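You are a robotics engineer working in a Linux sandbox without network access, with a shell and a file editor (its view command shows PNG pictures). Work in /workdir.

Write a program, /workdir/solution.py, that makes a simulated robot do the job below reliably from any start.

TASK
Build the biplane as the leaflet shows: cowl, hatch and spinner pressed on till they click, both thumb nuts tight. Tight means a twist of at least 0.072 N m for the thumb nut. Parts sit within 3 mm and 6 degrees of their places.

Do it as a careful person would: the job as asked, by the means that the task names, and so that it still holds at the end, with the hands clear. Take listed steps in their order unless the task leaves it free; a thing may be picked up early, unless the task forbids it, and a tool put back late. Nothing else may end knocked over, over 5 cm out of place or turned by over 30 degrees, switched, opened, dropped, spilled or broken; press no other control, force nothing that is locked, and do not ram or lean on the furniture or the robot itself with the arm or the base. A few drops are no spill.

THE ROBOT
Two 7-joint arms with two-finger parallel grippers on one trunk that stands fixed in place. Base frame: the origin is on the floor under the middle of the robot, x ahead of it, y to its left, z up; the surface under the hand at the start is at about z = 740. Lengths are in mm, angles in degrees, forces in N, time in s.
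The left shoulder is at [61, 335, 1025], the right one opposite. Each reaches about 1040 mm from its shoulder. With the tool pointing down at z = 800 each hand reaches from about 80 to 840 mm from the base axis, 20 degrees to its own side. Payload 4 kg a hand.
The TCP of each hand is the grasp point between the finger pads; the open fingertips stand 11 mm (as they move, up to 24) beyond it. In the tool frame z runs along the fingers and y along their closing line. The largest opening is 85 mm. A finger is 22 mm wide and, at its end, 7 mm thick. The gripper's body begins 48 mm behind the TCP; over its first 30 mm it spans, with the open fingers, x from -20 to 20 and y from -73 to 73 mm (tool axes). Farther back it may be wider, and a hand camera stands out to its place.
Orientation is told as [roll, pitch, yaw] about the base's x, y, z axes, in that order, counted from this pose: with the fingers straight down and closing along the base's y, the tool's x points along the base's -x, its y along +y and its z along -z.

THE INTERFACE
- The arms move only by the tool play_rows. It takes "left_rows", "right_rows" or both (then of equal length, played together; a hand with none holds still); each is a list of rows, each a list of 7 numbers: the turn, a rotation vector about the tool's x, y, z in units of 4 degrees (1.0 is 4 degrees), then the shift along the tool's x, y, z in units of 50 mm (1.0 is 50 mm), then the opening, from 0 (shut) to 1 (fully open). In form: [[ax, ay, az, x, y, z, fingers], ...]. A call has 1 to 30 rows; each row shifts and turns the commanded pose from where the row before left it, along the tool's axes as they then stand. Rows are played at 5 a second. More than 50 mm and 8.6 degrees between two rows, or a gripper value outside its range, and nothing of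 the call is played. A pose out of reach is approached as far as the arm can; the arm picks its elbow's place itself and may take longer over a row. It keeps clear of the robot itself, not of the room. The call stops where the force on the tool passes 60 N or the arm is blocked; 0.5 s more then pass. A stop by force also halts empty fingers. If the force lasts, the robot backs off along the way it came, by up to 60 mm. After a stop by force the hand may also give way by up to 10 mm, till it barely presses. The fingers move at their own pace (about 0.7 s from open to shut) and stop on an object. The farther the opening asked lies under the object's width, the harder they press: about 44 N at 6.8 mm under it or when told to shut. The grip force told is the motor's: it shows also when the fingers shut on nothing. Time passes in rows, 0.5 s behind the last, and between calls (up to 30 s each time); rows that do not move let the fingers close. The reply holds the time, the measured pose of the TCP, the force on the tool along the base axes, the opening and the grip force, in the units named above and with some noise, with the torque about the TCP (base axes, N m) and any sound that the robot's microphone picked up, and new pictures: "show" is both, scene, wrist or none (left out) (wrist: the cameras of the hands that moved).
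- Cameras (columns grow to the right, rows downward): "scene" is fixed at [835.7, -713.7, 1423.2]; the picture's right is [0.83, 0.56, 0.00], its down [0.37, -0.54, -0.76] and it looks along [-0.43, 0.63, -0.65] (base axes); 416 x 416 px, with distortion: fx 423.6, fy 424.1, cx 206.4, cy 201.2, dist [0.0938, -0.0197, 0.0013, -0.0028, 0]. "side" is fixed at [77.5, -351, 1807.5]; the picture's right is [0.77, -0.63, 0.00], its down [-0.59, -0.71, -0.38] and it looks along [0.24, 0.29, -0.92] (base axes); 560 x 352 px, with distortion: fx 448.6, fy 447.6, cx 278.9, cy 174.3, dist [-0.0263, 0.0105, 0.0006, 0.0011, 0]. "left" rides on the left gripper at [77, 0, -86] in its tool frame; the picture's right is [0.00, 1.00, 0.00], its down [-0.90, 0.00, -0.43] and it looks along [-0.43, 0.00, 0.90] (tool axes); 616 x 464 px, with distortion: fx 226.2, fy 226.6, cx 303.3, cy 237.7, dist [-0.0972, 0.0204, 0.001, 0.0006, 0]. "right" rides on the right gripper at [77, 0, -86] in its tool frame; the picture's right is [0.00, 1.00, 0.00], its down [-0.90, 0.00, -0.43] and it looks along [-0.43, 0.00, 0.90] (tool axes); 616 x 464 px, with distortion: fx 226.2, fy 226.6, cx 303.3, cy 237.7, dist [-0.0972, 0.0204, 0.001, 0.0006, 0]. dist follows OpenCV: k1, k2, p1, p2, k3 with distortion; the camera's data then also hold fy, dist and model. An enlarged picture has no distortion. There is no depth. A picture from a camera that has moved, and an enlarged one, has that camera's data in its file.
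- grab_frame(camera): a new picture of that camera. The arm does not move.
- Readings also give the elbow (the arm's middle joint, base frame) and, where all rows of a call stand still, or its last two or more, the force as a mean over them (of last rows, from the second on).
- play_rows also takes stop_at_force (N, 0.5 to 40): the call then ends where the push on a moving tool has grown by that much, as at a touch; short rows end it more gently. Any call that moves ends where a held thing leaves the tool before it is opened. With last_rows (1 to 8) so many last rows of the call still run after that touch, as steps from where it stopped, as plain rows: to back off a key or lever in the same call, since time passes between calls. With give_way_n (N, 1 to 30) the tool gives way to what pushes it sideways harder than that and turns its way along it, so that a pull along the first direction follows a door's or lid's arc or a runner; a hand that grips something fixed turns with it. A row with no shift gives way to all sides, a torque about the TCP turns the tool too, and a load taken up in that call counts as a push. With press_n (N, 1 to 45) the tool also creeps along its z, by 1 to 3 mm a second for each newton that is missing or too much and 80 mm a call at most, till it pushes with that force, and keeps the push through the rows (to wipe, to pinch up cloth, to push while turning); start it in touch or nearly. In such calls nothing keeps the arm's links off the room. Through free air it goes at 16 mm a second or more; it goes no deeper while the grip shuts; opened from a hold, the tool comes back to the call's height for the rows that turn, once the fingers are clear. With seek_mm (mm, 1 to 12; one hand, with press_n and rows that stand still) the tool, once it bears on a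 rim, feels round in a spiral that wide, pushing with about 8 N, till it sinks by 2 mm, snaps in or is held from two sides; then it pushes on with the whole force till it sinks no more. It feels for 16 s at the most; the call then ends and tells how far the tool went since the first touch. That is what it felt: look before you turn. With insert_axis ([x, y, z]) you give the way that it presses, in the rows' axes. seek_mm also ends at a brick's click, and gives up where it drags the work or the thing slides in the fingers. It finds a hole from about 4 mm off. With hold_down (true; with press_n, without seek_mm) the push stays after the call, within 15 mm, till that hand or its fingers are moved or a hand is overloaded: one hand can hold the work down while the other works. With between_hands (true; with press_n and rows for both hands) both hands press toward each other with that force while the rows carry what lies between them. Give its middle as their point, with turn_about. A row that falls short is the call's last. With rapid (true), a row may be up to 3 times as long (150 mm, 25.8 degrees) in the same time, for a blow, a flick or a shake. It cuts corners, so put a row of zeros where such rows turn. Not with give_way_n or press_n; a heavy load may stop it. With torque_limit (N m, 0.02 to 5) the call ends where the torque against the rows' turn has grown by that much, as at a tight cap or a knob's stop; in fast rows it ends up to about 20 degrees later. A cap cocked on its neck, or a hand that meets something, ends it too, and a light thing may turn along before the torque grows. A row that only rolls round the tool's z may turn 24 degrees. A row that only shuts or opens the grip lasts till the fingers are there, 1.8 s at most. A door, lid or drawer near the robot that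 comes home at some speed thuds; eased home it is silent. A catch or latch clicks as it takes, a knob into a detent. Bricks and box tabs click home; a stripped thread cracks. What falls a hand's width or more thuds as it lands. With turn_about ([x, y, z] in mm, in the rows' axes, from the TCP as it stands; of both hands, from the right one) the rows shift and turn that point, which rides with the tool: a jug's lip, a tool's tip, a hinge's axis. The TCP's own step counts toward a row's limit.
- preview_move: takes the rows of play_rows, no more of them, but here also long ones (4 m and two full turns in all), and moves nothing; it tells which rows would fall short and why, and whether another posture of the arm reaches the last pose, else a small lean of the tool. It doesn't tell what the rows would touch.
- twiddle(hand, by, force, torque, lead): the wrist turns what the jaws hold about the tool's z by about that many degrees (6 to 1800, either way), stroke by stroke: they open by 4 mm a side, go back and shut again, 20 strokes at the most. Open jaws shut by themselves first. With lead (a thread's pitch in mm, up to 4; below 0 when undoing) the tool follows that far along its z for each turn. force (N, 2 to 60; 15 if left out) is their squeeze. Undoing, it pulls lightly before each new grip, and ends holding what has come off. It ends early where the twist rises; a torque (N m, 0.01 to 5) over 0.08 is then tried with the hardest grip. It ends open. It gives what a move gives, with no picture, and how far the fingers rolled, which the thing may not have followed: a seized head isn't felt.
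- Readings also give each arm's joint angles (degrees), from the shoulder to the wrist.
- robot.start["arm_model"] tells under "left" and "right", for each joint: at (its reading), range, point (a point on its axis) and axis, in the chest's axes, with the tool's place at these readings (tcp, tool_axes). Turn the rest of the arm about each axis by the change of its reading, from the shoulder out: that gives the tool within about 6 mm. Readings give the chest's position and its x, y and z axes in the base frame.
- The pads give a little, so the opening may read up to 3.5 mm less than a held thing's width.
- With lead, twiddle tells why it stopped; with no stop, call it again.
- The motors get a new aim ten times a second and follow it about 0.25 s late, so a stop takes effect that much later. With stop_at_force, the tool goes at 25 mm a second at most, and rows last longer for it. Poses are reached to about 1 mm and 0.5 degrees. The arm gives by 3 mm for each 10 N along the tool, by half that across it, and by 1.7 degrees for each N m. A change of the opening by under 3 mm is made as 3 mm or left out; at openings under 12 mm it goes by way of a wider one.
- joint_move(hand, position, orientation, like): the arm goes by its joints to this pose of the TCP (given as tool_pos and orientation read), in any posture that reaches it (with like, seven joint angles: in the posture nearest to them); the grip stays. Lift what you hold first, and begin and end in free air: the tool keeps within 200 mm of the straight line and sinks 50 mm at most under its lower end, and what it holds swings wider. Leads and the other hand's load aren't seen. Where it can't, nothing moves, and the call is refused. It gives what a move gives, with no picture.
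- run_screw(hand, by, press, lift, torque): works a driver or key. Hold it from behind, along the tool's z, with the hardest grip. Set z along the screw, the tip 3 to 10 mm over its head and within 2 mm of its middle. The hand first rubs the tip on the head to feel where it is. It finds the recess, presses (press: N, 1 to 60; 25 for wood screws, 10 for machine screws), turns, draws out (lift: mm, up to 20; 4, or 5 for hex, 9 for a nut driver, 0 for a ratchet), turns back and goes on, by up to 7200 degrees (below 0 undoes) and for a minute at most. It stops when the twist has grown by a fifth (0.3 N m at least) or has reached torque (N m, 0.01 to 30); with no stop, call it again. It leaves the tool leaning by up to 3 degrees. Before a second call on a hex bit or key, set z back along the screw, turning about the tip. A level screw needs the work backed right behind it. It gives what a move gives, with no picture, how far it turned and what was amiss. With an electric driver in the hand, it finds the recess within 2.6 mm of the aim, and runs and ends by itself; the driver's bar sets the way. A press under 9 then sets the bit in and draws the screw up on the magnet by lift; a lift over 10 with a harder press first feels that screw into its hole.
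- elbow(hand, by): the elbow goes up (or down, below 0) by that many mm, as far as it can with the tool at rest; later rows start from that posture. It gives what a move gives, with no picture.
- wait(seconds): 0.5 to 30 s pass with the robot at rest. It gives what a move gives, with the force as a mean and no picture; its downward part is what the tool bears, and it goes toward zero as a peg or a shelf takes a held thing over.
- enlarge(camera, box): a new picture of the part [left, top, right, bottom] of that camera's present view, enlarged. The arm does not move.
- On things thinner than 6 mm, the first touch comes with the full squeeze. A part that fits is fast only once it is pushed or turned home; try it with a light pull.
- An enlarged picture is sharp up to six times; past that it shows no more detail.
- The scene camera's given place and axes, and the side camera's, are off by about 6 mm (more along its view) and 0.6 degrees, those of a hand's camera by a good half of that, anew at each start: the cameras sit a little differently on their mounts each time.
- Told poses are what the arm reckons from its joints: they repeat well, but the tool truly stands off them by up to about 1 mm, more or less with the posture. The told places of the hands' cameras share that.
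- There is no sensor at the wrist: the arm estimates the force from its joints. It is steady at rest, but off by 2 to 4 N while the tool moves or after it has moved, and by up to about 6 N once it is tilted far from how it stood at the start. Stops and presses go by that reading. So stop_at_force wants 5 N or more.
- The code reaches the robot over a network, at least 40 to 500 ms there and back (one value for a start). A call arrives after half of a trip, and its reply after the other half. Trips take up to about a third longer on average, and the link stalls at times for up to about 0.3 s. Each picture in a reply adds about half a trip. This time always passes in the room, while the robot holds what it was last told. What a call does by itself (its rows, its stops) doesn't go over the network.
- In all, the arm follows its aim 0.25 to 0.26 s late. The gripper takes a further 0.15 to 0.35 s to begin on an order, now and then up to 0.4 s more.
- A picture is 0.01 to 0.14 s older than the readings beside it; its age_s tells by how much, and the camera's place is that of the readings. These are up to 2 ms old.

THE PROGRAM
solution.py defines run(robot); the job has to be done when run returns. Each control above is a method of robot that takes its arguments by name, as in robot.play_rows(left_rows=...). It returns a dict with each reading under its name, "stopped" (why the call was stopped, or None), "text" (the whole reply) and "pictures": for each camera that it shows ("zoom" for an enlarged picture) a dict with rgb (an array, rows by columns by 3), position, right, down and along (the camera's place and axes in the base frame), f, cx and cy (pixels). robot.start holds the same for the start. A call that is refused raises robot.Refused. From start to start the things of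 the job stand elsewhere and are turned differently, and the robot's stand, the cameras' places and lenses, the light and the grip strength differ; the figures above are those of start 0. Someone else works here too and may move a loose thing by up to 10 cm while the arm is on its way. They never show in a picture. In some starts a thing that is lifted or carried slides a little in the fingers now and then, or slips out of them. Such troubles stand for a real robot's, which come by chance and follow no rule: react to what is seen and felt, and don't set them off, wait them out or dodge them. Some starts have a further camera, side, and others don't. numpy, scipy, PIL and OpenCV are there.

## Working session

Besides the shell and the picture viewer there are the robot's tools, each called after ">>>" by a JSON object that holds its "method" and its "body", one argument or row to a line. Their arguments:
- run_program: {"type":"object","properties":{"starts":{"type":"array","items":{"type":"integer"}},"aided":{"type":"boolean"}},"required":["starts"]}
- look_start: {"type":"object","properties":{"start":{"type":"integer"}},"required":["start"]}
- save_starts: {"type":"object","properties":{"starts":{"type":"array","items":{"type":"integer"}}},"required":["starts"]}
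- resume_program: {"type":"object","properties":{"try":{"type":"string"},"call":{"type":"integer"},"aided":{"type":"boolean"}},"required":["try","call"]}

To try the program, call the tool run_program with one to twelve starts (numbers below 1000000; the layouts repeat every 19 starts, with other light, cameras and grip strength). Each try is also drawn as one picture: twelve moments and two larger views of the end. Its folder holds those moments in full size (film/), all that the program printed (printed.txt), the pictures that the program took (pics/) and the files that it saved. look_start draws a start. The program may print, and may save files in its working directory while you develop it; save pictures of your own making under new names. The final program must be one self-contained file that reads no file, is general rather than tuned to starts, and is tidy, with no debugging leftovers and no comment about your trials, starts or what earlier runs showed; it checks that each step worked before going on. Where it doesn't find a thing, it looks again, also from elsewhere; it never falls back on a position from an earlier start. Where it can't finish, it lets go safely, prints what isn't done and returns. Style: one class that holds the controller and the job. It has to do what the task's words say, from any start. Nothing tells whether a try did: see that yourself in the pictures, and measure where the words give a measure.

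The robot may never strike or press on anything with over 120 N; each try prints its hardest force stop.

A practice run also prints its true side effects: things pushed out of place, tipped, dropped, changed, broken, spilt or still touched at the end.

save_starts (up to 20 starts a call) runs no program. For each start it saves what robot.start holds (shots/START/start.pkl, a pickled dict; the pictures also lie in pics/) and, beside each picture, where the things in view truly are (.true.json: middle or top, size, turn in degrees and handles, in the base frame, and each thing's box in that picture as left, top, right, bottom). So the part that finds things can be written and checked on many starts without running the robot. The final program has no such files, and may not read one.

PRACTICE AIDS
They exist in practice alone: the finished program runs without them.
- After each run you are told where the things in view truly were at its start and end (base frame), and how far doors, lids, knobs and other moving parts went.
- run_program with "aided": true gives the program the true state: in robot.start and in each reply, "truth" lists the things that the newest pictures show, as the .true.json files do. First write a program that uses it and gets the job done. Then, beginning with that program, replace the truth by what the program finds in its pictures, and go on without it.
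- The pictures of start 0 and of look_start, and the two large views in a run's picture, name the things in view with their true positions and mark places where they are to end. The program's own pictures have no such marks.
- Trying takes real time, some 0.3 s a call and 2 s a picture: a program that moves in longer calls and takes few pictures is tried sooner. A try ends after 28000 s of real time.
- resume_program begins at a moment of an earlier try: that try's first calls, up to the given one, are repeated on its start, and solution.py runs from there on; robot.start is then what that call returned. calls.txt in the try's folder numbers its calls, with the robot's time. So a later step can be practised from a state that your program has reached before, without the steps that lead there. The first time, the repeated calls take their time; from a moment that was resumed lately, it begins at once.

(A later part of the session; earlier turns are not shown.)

View /workdir/tmp/m.png

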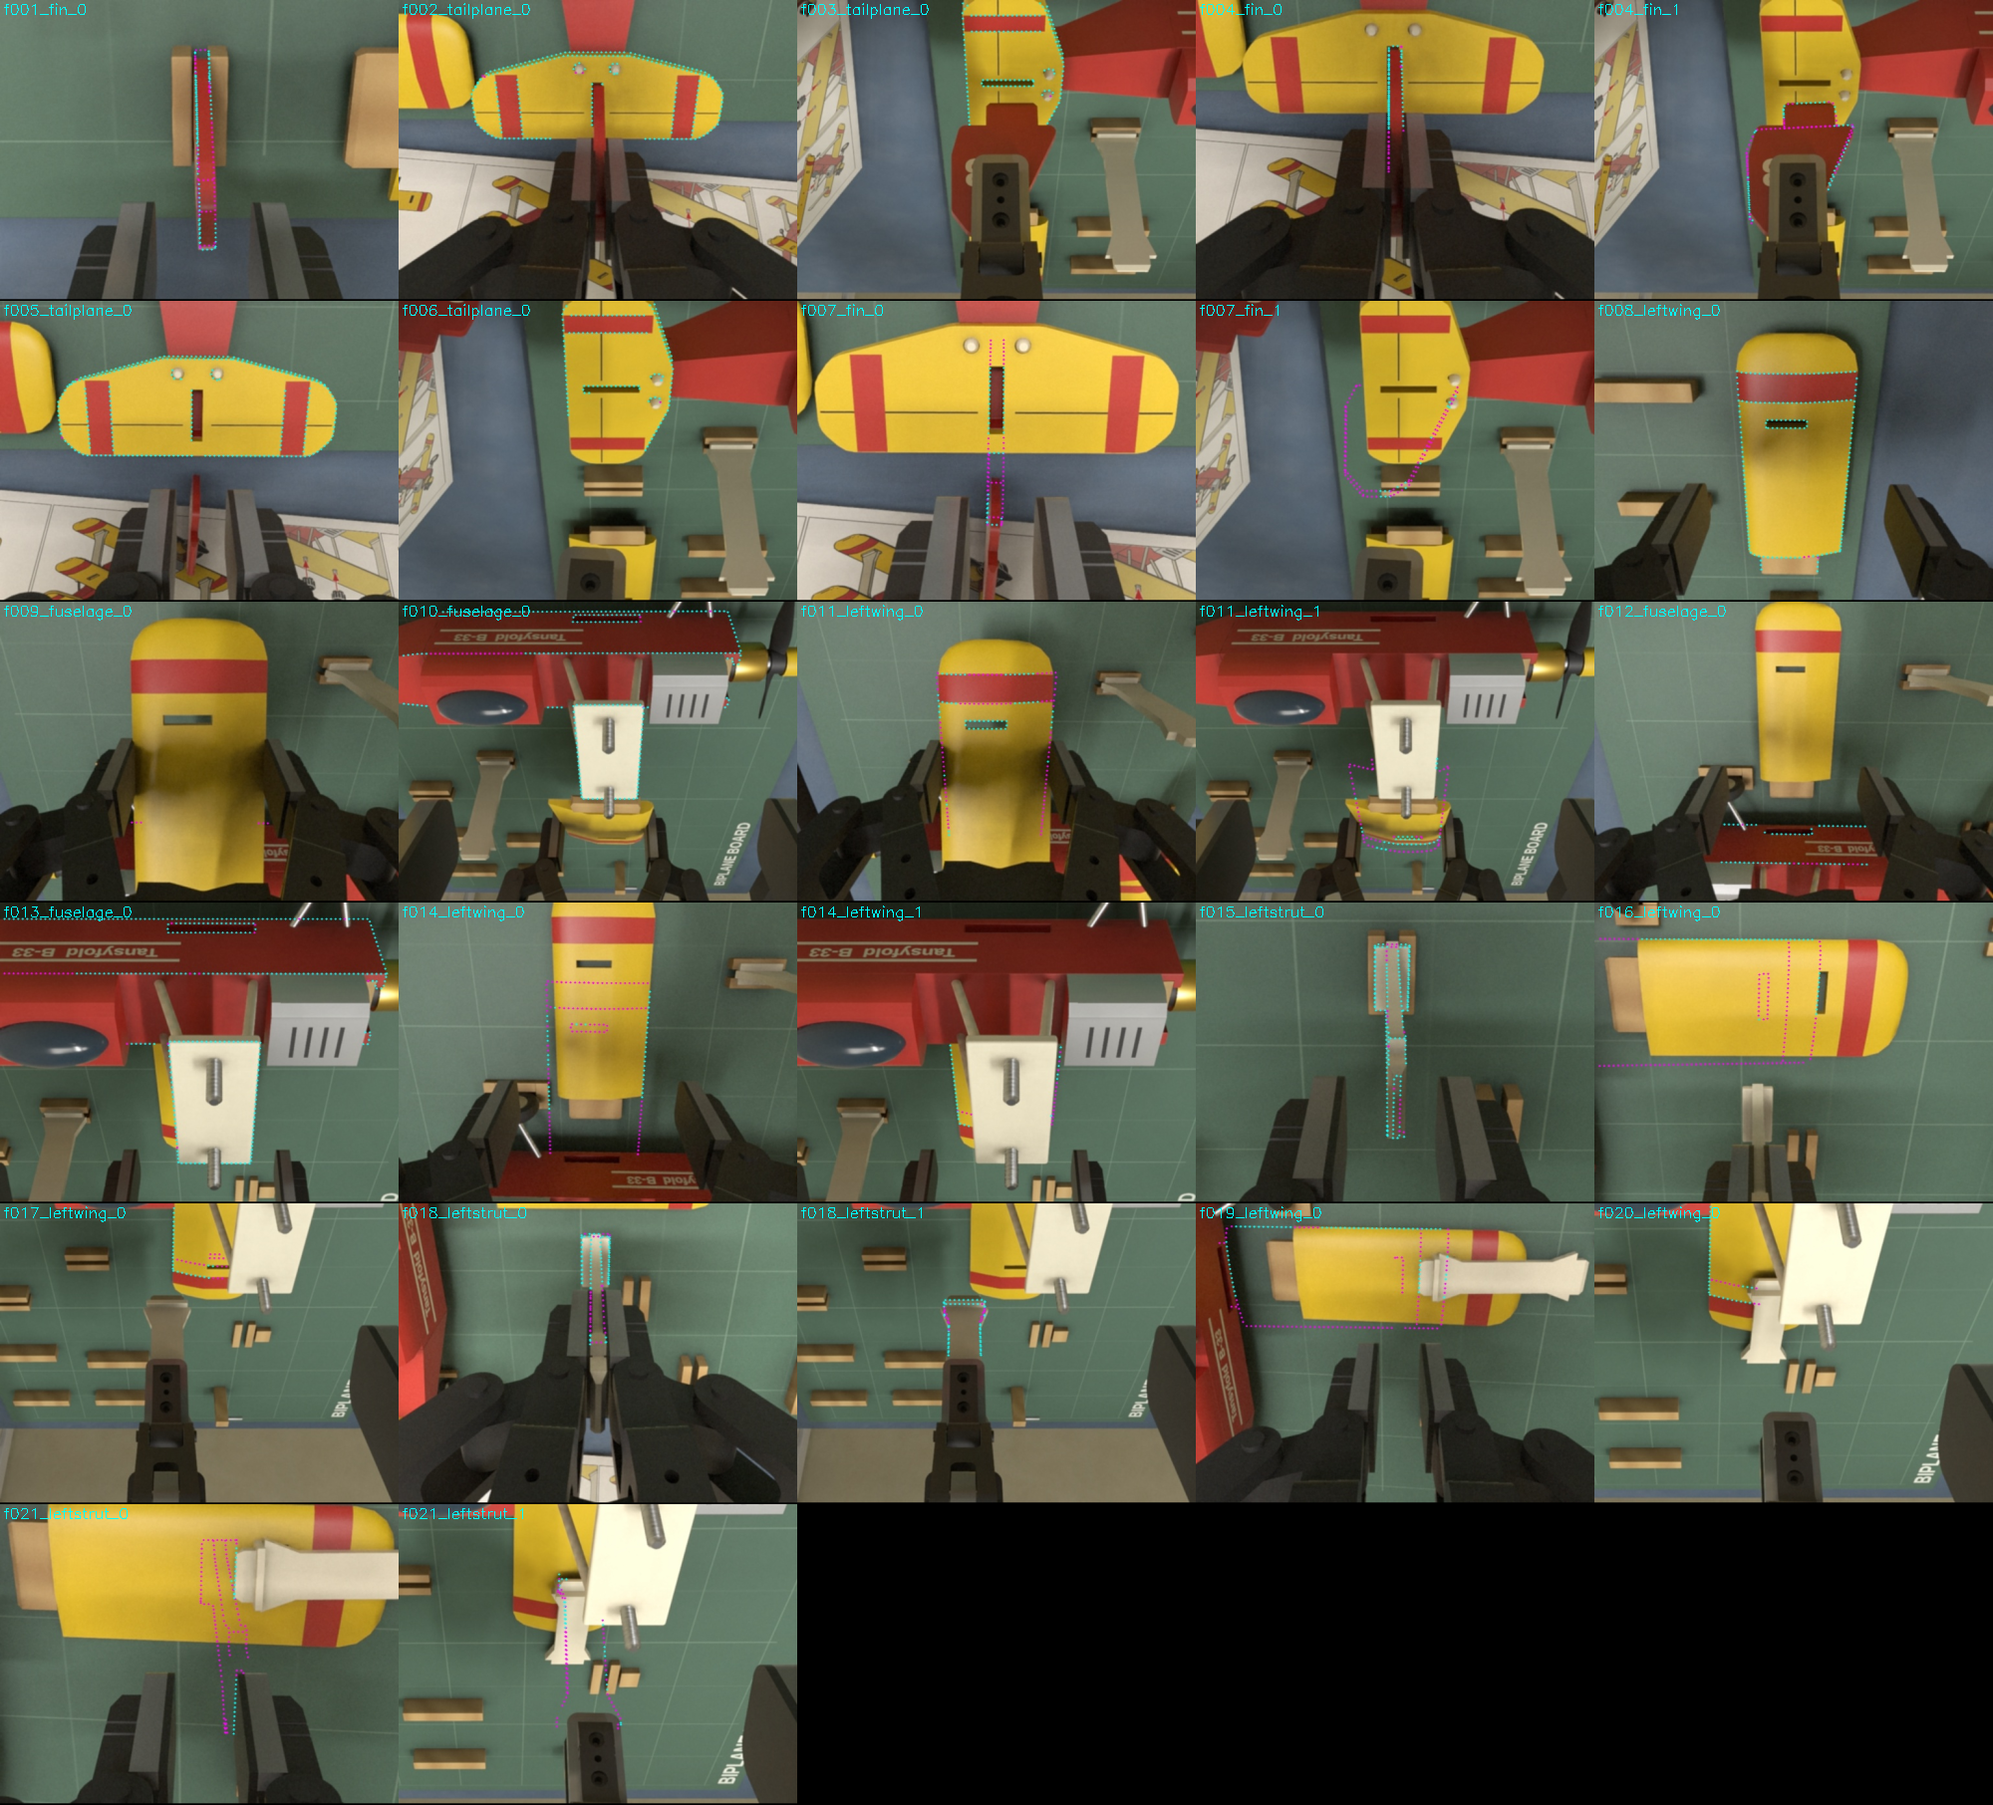

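```bash
cd /workdir && ls && ls src dev runs && wc -l src/*
```

```text
__pycache__
dev
mk.sh
pics
runs
shots
solution.py
src
start0
tmp
dev:
ba.py
base.py
debug.py
e1.py
e2.py
e3.py
e4.py
e5.py
fus.py
mont.py
off.py
parts.py
r1.py
r2.py
r3.py
r4.py
res.sh
show.sh
tri.py
tune.py

runs:
002_start0
003_start0
004_start0
005_start0
006_start0
007_start6
008_start6
009_start0
009_start10
009_start4
010_start0
011_start0
012_start0
013_start0
014_start0
015_start0
016_start0
017_start0
018_start0

src:
a_geom.py
b_motion.py
c_vision.py
d_handle.py
  469 src/a_geom.py
  154 src/b_motion.py
  269 src/c_vision.py
  182 src/d_handle.py
 1074 total
```

```bash
cd /workdir && cat src/a_geom.py
```

```text
"""Builds the biplane kit as its leaflet shows.

Every part is found by fitting a model of its edges to the hand cameras' pictures: before it is
gripped, again in the fingers, and once more after it has been let go on the plane.

Poses are 4 x 4 matrices, lengths are in mm and angles in degrees.  The board's frame has its origin
on the mat under the middle of the two wing studs, x towards the plane's tail and z up.  A part's own
frame has the board's axes when the part sits on the plane.
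"""
from collections import namedtuple
from functools import lru_cache
from itertools import islice, product

import cv2
import numpy as np
from scipy.ndimage import gaussian_filter1d
from scipy.optimize import least_squares
from scipy.spatial import ConvexHull
from scipy.spatial.transform import Rotation

inv = np.linalg.inv
norm = np.linalg.norm


# ---------------------------------------------------------------------------------------- poses

def frame(x=0.0, y=0.0, z=0.0, yaw=0.0, pitch=0.0, roll=0.0):
    pose = np.eye(4)
    pose[:3, :3] = Rotation.from_euler("xyz", [roll, pitch, yaw], degrees=True).as_matrix()
    pose[:3, 3] = x, y, z
    return pose


def from_step(step):
    """The pose of a shift and a rotation vector, six numbers."""
    pose = np.eye(4)
    pose[:3, :3] = Rotation.from_rotvec(step[3:], degrees=True).as_matrix()
    pose[:3, 3] = step[:3]
    return pose


def to_step(pose):
    return np.r_[pose[:3, 3], Rotation.from_matrix(pose[:3, :3]).as_rotvec(degrees=True)]


def apply(pose, points):
    return np.asarray(points, float) @ pose[:3, :3].T + pose[:3, 3]


def shifted(pose, shift):
    """The pose moved along the axes of the frame that it is given in."""
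    return frame(*shift) @ pose


def raised(pose, height):
    return shifted(pose, (0, 0, height))


def wrap(angle):
    return (angle + 180) % 360 - 180


def heading(pose):
    """The turn of a pose about the vertical, with its lean taken out."""
    return np.degrees(np.arctan2(pose[1, 0] - pose[0, 1], pose[0, 0] + pose[1, 1]))


def angle_between(a, b):
    return np.degrees(np.arccos(np.clip(np.dot(a, b), -1, 1)))


DOWN = frame(pitch=180)     # the tool with its fingers straight down, closing along y


# --------------------------------------------------------------------------------------- shapes

# edges: sharp edges and printed lines; rounds: point clouds of curved bodies, seen by their
# outlines; solids: the face planes of convex bodies, which hide things and are in the hand's way.
Shape = namedtuple("Shape", "edges rounds solids corners")


def shape(edges=(), rounds=(), bodies=()):
    solids = [np.unique(ConvexHull(body).equations.round(4), axis=0) for body in bodies]
    edges = np.concatenate(edges) if len(edges) else np.zeros((0, 2, 3))
    return Shape(edges, list(rounds), solids, np.concatenate(bodies))


def line(points, closed=False):
    points = np.array(points, float)
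    segments = np.stack([points, np.roll(points, -1, axis=0)], axis=1)
    return segments if closed else segments[:-1]


def rect(x0, x1, y0, y1, z):
    return line([(x0, y0, z), (x1, y0, z), (x1, y1, z), (x0, y1, z)], True)


def box(x0, x1, y0, y1, z0, z1):
    return np.array(list(product((x0, x1), (y0, y1), (z0, z1))), float)


def ring(centre, radius, axis=2, count=24):
    angles = np.arange(count) * 2 * np.pi / count
    points = np.zeros((count, 3))
    points[:, [i for i in range(3) if i != axis]] = np.c_[np.cos(angles), np.sin(angles)]
    return points * radius * (1 + 3.3 / count ** 2) + centre


def circle(centre, radius, axis=2, count=24):
    return line(ring(centre, radius, axis, count), True)


def turned(profile, axis, centre=(0, 0, 0), count=24):
    """A round body from (place along the axis, radius) pairs."""
    return np.concatenate([ring(centre + np.eye(3)[axis] * at, r, axis, count) for at, r in profile])


def prism(outline, axis, low, high):
    """The corners of an outline drawn out along an axis."""
    return np.concatenate([np.insert(np.array(outline, float), axis, at, axis=1) for at in (low, high)])


def prism_edges(outline, axis, low, high):
    near, far = np.split(prism(outline, axis, low, high), 2)
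    return np.concatenate([line(near, True), line(far, True), np.stack([near, far], axis=1)])


def mirrored(points):
    """The points and their mirror images in y."""
    return np.concatenate([points, np.array(points) * (1, -1, 1)])


def both_sides(bodies):
    return bodies + [body * (1, -1, 1) for body in bodies]


def fingertip(width):
    """How far the fingertips stand beyond the TCP at this opening."""
    return 24.3 + 57.15 * (np.sqrt(1 - (width / 114.3 - 0.09) ** 2) - 0.996)


def hand_boxes(width):
    """The gripper at this opening, with its camera and wrist, in the tool's frame."""
    half, tip = width / 2, fingertip(width)
    finger = [(-11, 11, half, half + 7.5, tip - 37.5, tip),
              (-11.5, 11.5, half + 4, half + 13.5, tip - 40, tip - 5),
              (-15, 15, max(half - 4, 0), half + 31, tip - 52, tip - 38),
              (-20, 20, 0, max(half + 32, 62), -95, min(tip - 50, -48))]
    other = [(x0, x1, -y1, -y0, z0, z1) for x0, x1, y0, y1, z0, z1 in finger]
    return finger + other + [(-56, 40, -40, 40, -170, -80), (64, 101, -24, 24, -120, -79),
                             (-48, 84, -48, 48, -260, -120)]


@lru_cache
def hand_shape(width):
    return shape(bodies=[box(*limits) for limits in hand_boxes(width)[:8]])


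@lru_cache
def hand_points(width):
    """Points on the hand's surface, closest together on the fingers."""
    clouds = []
    for limits in hand_boxes(width):
        spacing = 3 if limits[5] > -10 else 8
        axes = [np.linspace(a, b, int((b - a) / spacing) + 2) for a, b in np.reshape(limits, (3, 2))]
        grid = np.stack(np.meshgrid(*axes), axis=-1).reshape(-1, 3)
        clouds.append(grid[((grid == limits[::2]) | (grid == limits[1::2])).any(axis=1)])
    return np.concatenate(clouds)


def surface_points(body):
    """A shape's corners and points along its edges."""
    shares = np.linspace(0, 1, 12)[:, None, None]
    return np.r_[body.corners, (body.edges[:, 0] * shares + body.edges[:, 1] * (1 - shares)).reshape(-1, 3)]


def hidden(points, eye, things):
    """Which of the points cannot be seen from the eye for the (shape, pose) things."""
    result = np.zeros(len(points), bool)
    for body, pose in things:
        back = inv(pose)
        local = apply(back, points)
        rays = apply(back, eye) - local
        for planes in body.solids:
            outside = local @ planes[:, :3].T + planes[:, 3] + 0.25
            slope = rays @ planes[:, :3].T
            slope[np.abs(slope) < 1e-9] = 1e-9
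            crossing = -outside / slope
            enter = np.where(slope < 0, crossing, 0).max(axis=1)
            leave = np.where(slope > 0, crossing, 1).min(axis=1)
            result |= np.maximum(enter, 0) < np.minimum(leave, 1)
    return result


def clearance(points, things, enough=25.0):
    """The least distance from the points to the (shape, pose) things; below 0 inside one."""
    least = enough
    for body, pose in things:
        local = apply(inv(pose), points)
        near = (local > body.corners.min(axis=0) - enough) & (local < body.corners.max(axis=0) + enough)
        local = local[near.all(axis=1)]
        for planes in body.solids if len(local) else ():
            least = min(least, (local @ planes[:, :3].T + planes[:, 3]).max(axis=1).min())
    return least


# -------------------------------------------------------------------------------------- the kit

def fuselage_shape():
    deck = [(-58, 0), (-58, 15.5), (-62.7, 15.5), (-62.7, 11.8), (-65.9, 11.8), (-65.9, 18.9),
            (95.7, 18.9), (143.2, 12), (182.1, 12), (182.1, 0)]
    side = [line([(x, y, 60) for x, y in deck]),
            line([(-65.9, 18.9, 60), (-65.9, 18.9, 22), (95.7, 18.9, 22)]),
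            line([(-16.9, 19, 25.5), (19.9, 19, 25.5), (19.9, 19, 32.4), (-16.9, 19, 32.4)], True)]
    top = [rect(-53.5, -24.5, -15.5, 15.5, 63), rect(-51.5, -26.5, -10.5, 10.5, 63),
           rect(40.5, 87.5, -15.5, 15.5, 63), rect(43.5, 84.5, -9.5, 9.5, 63),
           rect(-14, 14, -33, 33, 111.8), rect(154.6, 177.6, -2.5, 2.5, 60)]
    pillars = [np.r_[box(x - 2, x + 2, 12, 16, 60, 61), box(at - 2, at + 2, 24, 28, 108, 109)]
               for x, at in ((-15, -9), (24, 9))]
    bodies = [box(-65.9, 95.7, -18.9, 18.9, 22, 60), box(-14, 14, -33, 33, 108.7, 111.8),
              np.r_[box(95, 95.7, -18.9, 18.9, 22, 60), box(143, 143.2, -12, 12, 44, 60)],
              box(143, 182.1, -12, 12, 44, 60), box(-53.5, -24.5, -15.5, 15.5, 60, 63),
              box(40.5, 87.5, -15.5, 15.5, 60, 63), box(152, 182, -8, 8, 0, 44)]
    bodies += both_sides(pillars + [box(-2.5, 2.5, 21.5, 26.5, 111, 128), box(146, 150, 6, 10, 60, 68),
                                    box(-73, -27, 39, 61, 0, 8), box(-68, -32, 44, 56, 0, 36)])
    return shape([mirrored(np.concatenate(side))] + top, bodies=bodies)


def stands_shape():
    bodies = [box(-33, -14.5, 218, 252, 0, 6), box(-47, -33, 228, 242, 0, 5),
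              box(-14.5, -4, 330, 340, 0, 36), box(-52, -41, -345, -335, 0, 36),
              box(143, 181, 170, 187, 0, 11)]
    bodies += both_sides([box(82, 112, 127, 143, 0, 8)])
    bodies += [box(x0, x1, y - 6, y + 6, 0, 12) for x0, x1, y in (
        (55, 111, 268), (55, 111, 342), (132, 196, 258), (132, 196, 344), (52, 116, -258),
        (52, 116, -344), (132, 196, -160), (132, 196, -320))]
    return shape(bodies=bodies)


def block_shape(length, width, height):
    def outline(inset, z):
        return rect(inset - length / 2, length / 2 - inset, inset - width / 2, width / 2 - inset, z)

    foot, waist, top = outline(2, 0), outline(0, 2), outline(0.2, height - 0.25)
    uprights = np.stack([outline(0.15, 2)[:, 0], top[:, 0]], axis=1)
    return shape([foot, waist, top, uprights], bodies=[np.r_[foot[:, 0], waist[:, 0], top[:, 0]]])


def cover_shape(length, marks=(), dome=()):
    half = [(19, 0), (19, 10.4), (17, 14.6), (13, 18)]
    outline = half + [(-y, z) for y, z in half[::-1]]
    ends = -length / 2, length / 2
    edges = prism_edges(outline, 0, *ends)
    edges = edges[~(edges[:, :, 2] == 10.4).all(axis=1)]
    return shape([edges, *marks], bodies=[prism(outline, 0, *ends), *dome])


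def hatch_shape():
    foot = ring((0, 0, 18), np.array([23.1, 11, 0]))
    dome = np.r_[foot, ring((0, 0, 24), np.array([16, 7.5, 0]), count=12), [(0, 0, 27)]]
    return cover_shape(54, [line(foot, True)], [dome])


def cowl_shape():
    return cover_shape(36, [rect(x - 0.8, x + 0.8, -8, 8, 18) for x in (-9, -3, 3, 9)])


def motor_shape():
    plate = [(-15, -16), (15, -16), (15, 16), (-15, 16)]
    can = turned([(-9, 11), (-24, 11), (-26, 10)], 0)
    collar = turned([(-26, 5), (-29, 5)], 0)
    shaft = turned([(-29, 2), (-41, 2), (-42, 1.1)], 0, count=12)
    return shape([prism_edges(plate, 0, -4, 0), circle((-26, 0, 0), 10, 0)], [can, collar, shaft],
                 [prism(plate, 0, -4, 0), can, collar, shaft, turned([(-4, 9), (-9, 9)], 0)])


def propeller_shape():
    hub = turned([(0, 6.75), (-8, 6.75)], 0)
    chords = np.array([(3.7, 8, 3.1), (3.6, 15, 5.4), (2.3, 23, 6.5), (1.4, 31, 5.1), (0.8, 37, 3.4), (0.5, 40, 1.7)])
    blades = [np.r_[chords, chords[::-1] * (-1, 1, -1)] * (1, end, end) - (4, 0, 0) for end in (1, -1)]
    return shape([line(blade) for blade in blades], [hub], [hub, box(-4.5, -3.5, -40, 40, -1, 1)])


def spinner_shape():
    cone = turned([(0, 8), (-7.5, 8), (-11.5, 7), (-15, 5), (-17.3, 2.6), (-18.3, 0.6)], 0)
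    return shape([], [cone], [cone])


def tailplane_shape():
    half = [(-6, 14), (3.2, 49.2), (5.5, 53.2), (12, 57.6), (18, 58), (27.7, 57.7), (33.4, 52.8),
            (36, 48.4)]
    outline = half + [(x, -y) for x, y in half[::-1]]
    marks = [circle((0, 8, 5), 2.5, count=12), line([(5, 36, 5), (34, 36, 5)]),
             line([(5, 46, 5), (34, 46, 5)])]
    faces = [line(corners, True) for corners in np.split(prism(outline, 2, 0, 5), 2)]
    return shape(faces + [mirrored(np.concatenate(marks)), rect(6.6, 29.4, -2.3, 2.3, 5)],
                 bodies=[prism(outline, 2, 0, 5)])


def fin_shape():
    blade = [(-18, 0), (2.5, 43), (9, 47.2), (19, 47.2), (26, 38.6), (27, 10), (23, 0)]
    tab = [(-11, 0), (-11, -10.5), (-9.5, -12), (9.5, -12), (11, -10.5), (11, 0)]
    return shape([prism_edges(blade, 1, -2, 2), prism_edges(tab, 1, -2, 2)],
                 bodies=[prism(blade, 1, -2, 2), prism(tab, 1, -2, 2)])


AEROFOIL = [(-24, 2.3), (-22.5, 4.6), (-19, 6.6), (-13, 7.7), (-4, 8), (8, 7.8), (21, 5.6), (34, 2)]


def wing_body(root, tip):
    section = np.array(AEROFOIL + [(34, 0), (-22, 0)])
    stations = [(root, 1), (tip - 17, 1), (tip - 9, 0.93), (tip - 3, 0.7), (tip, 0.3)]
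    return np.concatenate([np.insert((section - (3, 3)) * size + (3, 3), 1, y, axis=1)
                           for y, size in stations])


def wing_ribs(places):
    return [line([(x, y, z) for x, z in AEROFOIL]) for y in places]


def lower_wing_shape(side):
    flip = np.array([1, side, 1])
    body = prism(AEROFOIL + [(34, 0), (-22, 0)], 1, 0, 114)
    tongue = np.r_[box(-16.5, 19.5, -14.5, 0, 1, 7), box(-15, 18, -16.3, 0, 2.5, 5.5)]
    edges = wing_ribs((0, 99.8, 113.8)) + [
        rect(-10.2, 10.2, 86.7, 90.9, 7.8), line([(-16.5, 0, 7), (-16.5, -14.5, 7)]),
        line([(19.5, 0, 7), (19.5, -14.5, 7)]), line([(34, 0, 2), (34, 112, 2)]),
        line([(-24, 0, 2.3), (-24, 112, 2.3)])]
    return shape([edge * flip for edge in edges], [],
                 [body * flip, wing_body(0, 131) * flip, tongue * flip])


def upper_wing_shape():
    half = wing_ribs((134.4, 148.4)) + [
        rect(-10.9, 10.9, 104.7, 111.3, 8), circle((0, 24, 8), 2.55, count=12),
        line([(34, 0, 2), (34, 146, 2)]), line([(-24, 0, 2.3), (-24, 146, 2.3)])]
    return shape([mirrored(np.concatenate(half))], bodies=[mirrored(wing_body(0, 165))])


def strut_shape():
    half = [(12, 3), (9, 12), (9, 64), (14, 75), (14, 78), (10, 78), (10, 83.5)]
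    flange = [(-12, -6), (12, -6), (12, 6), (-12, 6)]
    edges = [line([(end * x, y, z) for x, z in half]) for end in (1, -1) for y in (-2, 2)]
    edges += [prism_edges(flange, 2, 0, 3), rect(-8.5, 8.5, -0.75, 0.75, 86)]
    edges += [line([(x, -2, 78), (x, 2, 78)]) for x in (-14, 14)]
    head = [(end * x, z) for x, z in half[2:5] for end in (1, -1)]
    foot = [(end * x, z) for x, z in half[:2] for end in (1, -1)]
    return shape(edges, bodies=[prism(flange, 2, 0, 3), box(-9, 9, -2, 2, 3, 64), prism(head, 1, -2, 2),
                                prism(foot, 1, -2, 2), box(-10, 10, -2, 2, 78, 86),
                                box(-10, 10, -2, 2, -7, 0)])


def nut_shape():
    knob, boss = turned([(3, 8.8), (13, 8.8)], 2), turned([(0, 6.5), (3, 6.5)], 2)
    holes = [circle((0, 0, z), 2.6, count=12) for z in (0, 13)]
    return shape(holes + [circle((0, 0, 13), 8.5), circle((0, 0, 0), 6.5)], [knob], [knob, boss])


FUSELAGE = fuselage_shape()
STANDS = stands_shape()
TABLE_Z = -12
MAT_HEIGHT = 740.0 - TABLE_Z
GROUND = shape(bodies=[box(-151, 205, -410, 410, -40, 0), box(-900, 900, -900, 900, -60, TABLE_Z)])
EASEL = shape(bodies=[prism([(222, TABLE_Z), (375, 275), (520, TABLE_Z)], 1, -240, 260)])

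# A pair of opposite faces for the pads.  pose: their middle, with y along the closing line; width: how
# far apart they are; face: half their size in x and z; reach: how far past it the fingertips may go.
Hold = namedtuple("Hold", "pose width face reach")
# tool: the tool's pose in the part's frame; cost: what speaks against this grip.
Grip = namedtuple("Grip", "tool width cost")


def grips_on(hold):
    """The grips on a hold from every side, with the fingers slid along it and drawn back."""
    spots = np.array(list(product(np.linspace(-1, 1, 15), (0,), np.linspace(-1, 1, 15))))
    spots *= hold.face[0], 0, hold.face[1]
    grips = []
    for flip, lean, slide, back in product((0, 180), range(0, 360, 15), (0, -5, 5, -10, 10), range(0, 16, 2)):
        tips = frame(yaw=flip, pitch=lean) @ frame(slide, 0, back - hold.reach)
        x, _, z = apply(inv(tips), spots).T
        under = (np.abs(x) <= 11) & (z >= 0) & (z <= 37)
        if under.mean() >= min(0.2, 50 / hold.face[0] / hold.face[1] / 4) and z[under].max() >= 3.5:
            grips.append(Grip(hold.pose @ tips @ DOWN @ frame(z=-fingertip(hold.width)), hold.width,
                              1.2 * abs(slide) + back))
    return grips


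# stand: where the kit presents the part (None: it lies loose); seat: its place on the plane; onto: the
# thing that takes it; way, depth: the direction in which it goes in, and how far;
# holds: the first is the one to mount it by; alike: the turns after which it is the same; aside: the
# step from before its seat to where it does not hide that; click: the most force to click it on, in N.
Part = namedtuple("Part", "shape stand seat onto way depth holds alike aside click", defaults=((0, 0, 0), 0))
DOWNWARD, AFT = (0, 0, -1), (1, 0, 0)
ONE_WAY, TWO_WAYS = [np.eye(4)], [np.eye(4), frame(yaw=180)]


def block(length, width, height, seat):
    holds = [Hold(frame(z=height / 2), width, (length / 2, height / 2), height / 2 - 3),
             Hold(frame(z=height / 2, yaw=90), length, (width / 2, height / 2), height / 2 - 3),
             Hold(frame(z=height / 2, roll=90), height, (length / 2, width / 2), width / 2 - 3)]
    return Part(block_shape(length, width, height), None, seat, "fuselage", DOWNWARD, 63 - seat[2, 3], holds,
                TWO_WAYS)


def cover(body, length, seat):
    holds = [Hold(frame(z=5.5), 38, (length / 2, 5), 3), Hold(frame(z=8, yaw=90), length, (17, 8), 5)]
    return Part(body, None, seat, "fuselage", DOWNWARD, 14, holds, TWO_WAYS, click=42)


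def lower_wing(side, stand):
    return Part(lower_wing_shape(side), stand, frame(0, 19 * side, 25), "fuselage", (0, -side, 0), 16.5,
                [Hold(frame(5, 68 * side, 2, -90 * side), 58, (20, 2), 6)], ONE_WAY, (0, 0, 50))


def strut(side):
    return Part(strut_shape(), frame(97, 135 * side, 8), frame(0, 108 * side, 33),
                "left wing" if side > 0 else "right wing", DOWNWARD, 7,
                [Hold(frame(z=55), 4, (9, 20), 13), Hold(frame(z=38, yaw=90), 18, (2, 24), 6)], TWO_WAYS,
                (40, 0, 15))


def thumb_nut(side):
    return Part(nut_shape(), None, frame(0, 24 * side, 119.8), "fuselage", DOWNWARD, 8,
                [Hold(frame(z=8), 18, (1, 5), 4)], [frame(yaw=yaw) for yaw in range(0, 360, 20)], (30, 0, 0))


PARTS = {
    "battery": block(40, 18, 24, frame(64, 0, 49)),
    "receiver": block(24, 20, 20, frame(-39, 0, 53)),
    "hatch": cover(hatch_shape(), 54, frame(64, 0, 60)),
    "cowl": cover(cowl_shape(), 36, frame(-39, 0, 60)),
    "motor": Part(motor_shape(), frame(-20.8, 235, 16), frame(-58.3, 0, 44), "fuselage", DOWNWARD, 32,
                  [Hold(frame(-21), 22, (3, 1), 6)], ONE_WAY, (32, 0, 20)),
    "propeller": Part(propeller_shape(), frame(-14.8, 335, 30), frame(-87.3, 0, 44), "motor", AFT, 13,
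                      [Hold(frame(-4), 80, (1, 2), 7)], [np.eye(4), frame(roll=180)]),
    "spinner": Part(spinner_shape(), frame(-52.2, -340, 30, pitch=-3.5), frame(-95.3, 0, 44), "motor", AFT, 5,
                    [Hold(frame(-12.5), 16, (9, 1), 6)], [frame(roll=roll) for roll in range(0, 360, 20)],
                    click=16),
    "tailplane": Part(tailplane_shape(), frame(70.5, 305, 12), frame(148, 0, 60), "fuselage", DOWNWARD, 8,
                      [Hold(frame(15, 0, 2.5, 90), 42, (11, 2.5), 1.5)], ONE_WAY, (42, 0, 0)),
    "fin": Part(fin_shape(), frame(161.8, 178.2, 12), frame(163.8, 0, 65), "tailplane", DOWNWARD, 12,
                [Hold(frame(6, 0, 25), 4, (12, 15), 7)], ONE_WAY),
    "left wing": lower_wing(1, frame(158.7, 239.3, 12)),
    "right wing": lower_wing(-1, frame(79, -239.2, 12)),
    "left strut": strut(1),
    "right strut": strut(-1),
    "upper wing": Part(upper_wing_shape(), frame(159, -240, 12), frame(0, 0, 111.8), "fuselage", DOWNWARD, 16,
                       [Hold(frame(5, 0, 2, 90), 58, (20, 2), 5)], ONE_WAY),
    "left nut": thumb_nut(1),
    "right nut": thumb_nut(-1),
}


def shape_of(what):
    return PARTS[what].shape if what in PARTS else FUSELAGE


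# rgb: the picture; camera: its told pose; lens: fx, fy, cx, cy and distortion; tool, width: its hand
# then; hands: the (shape, pose) of both hands and what they held.
View = namedtuple("View", "hand rgb camera lens tool width hands")
# score: the share of the model's edges that the pictures show; information: the fit's inverse covariance.
Fit = namedtuple("Fit", "pose score information")
# pose, target: the part's pose before and after; gap, release: how much wider the fingers are there.
Plan = namedtuple("Plan", "grip pose target gap release")

HANDS = {"left": 1, "right": -1}
FULL_OPENING = 85.0
```

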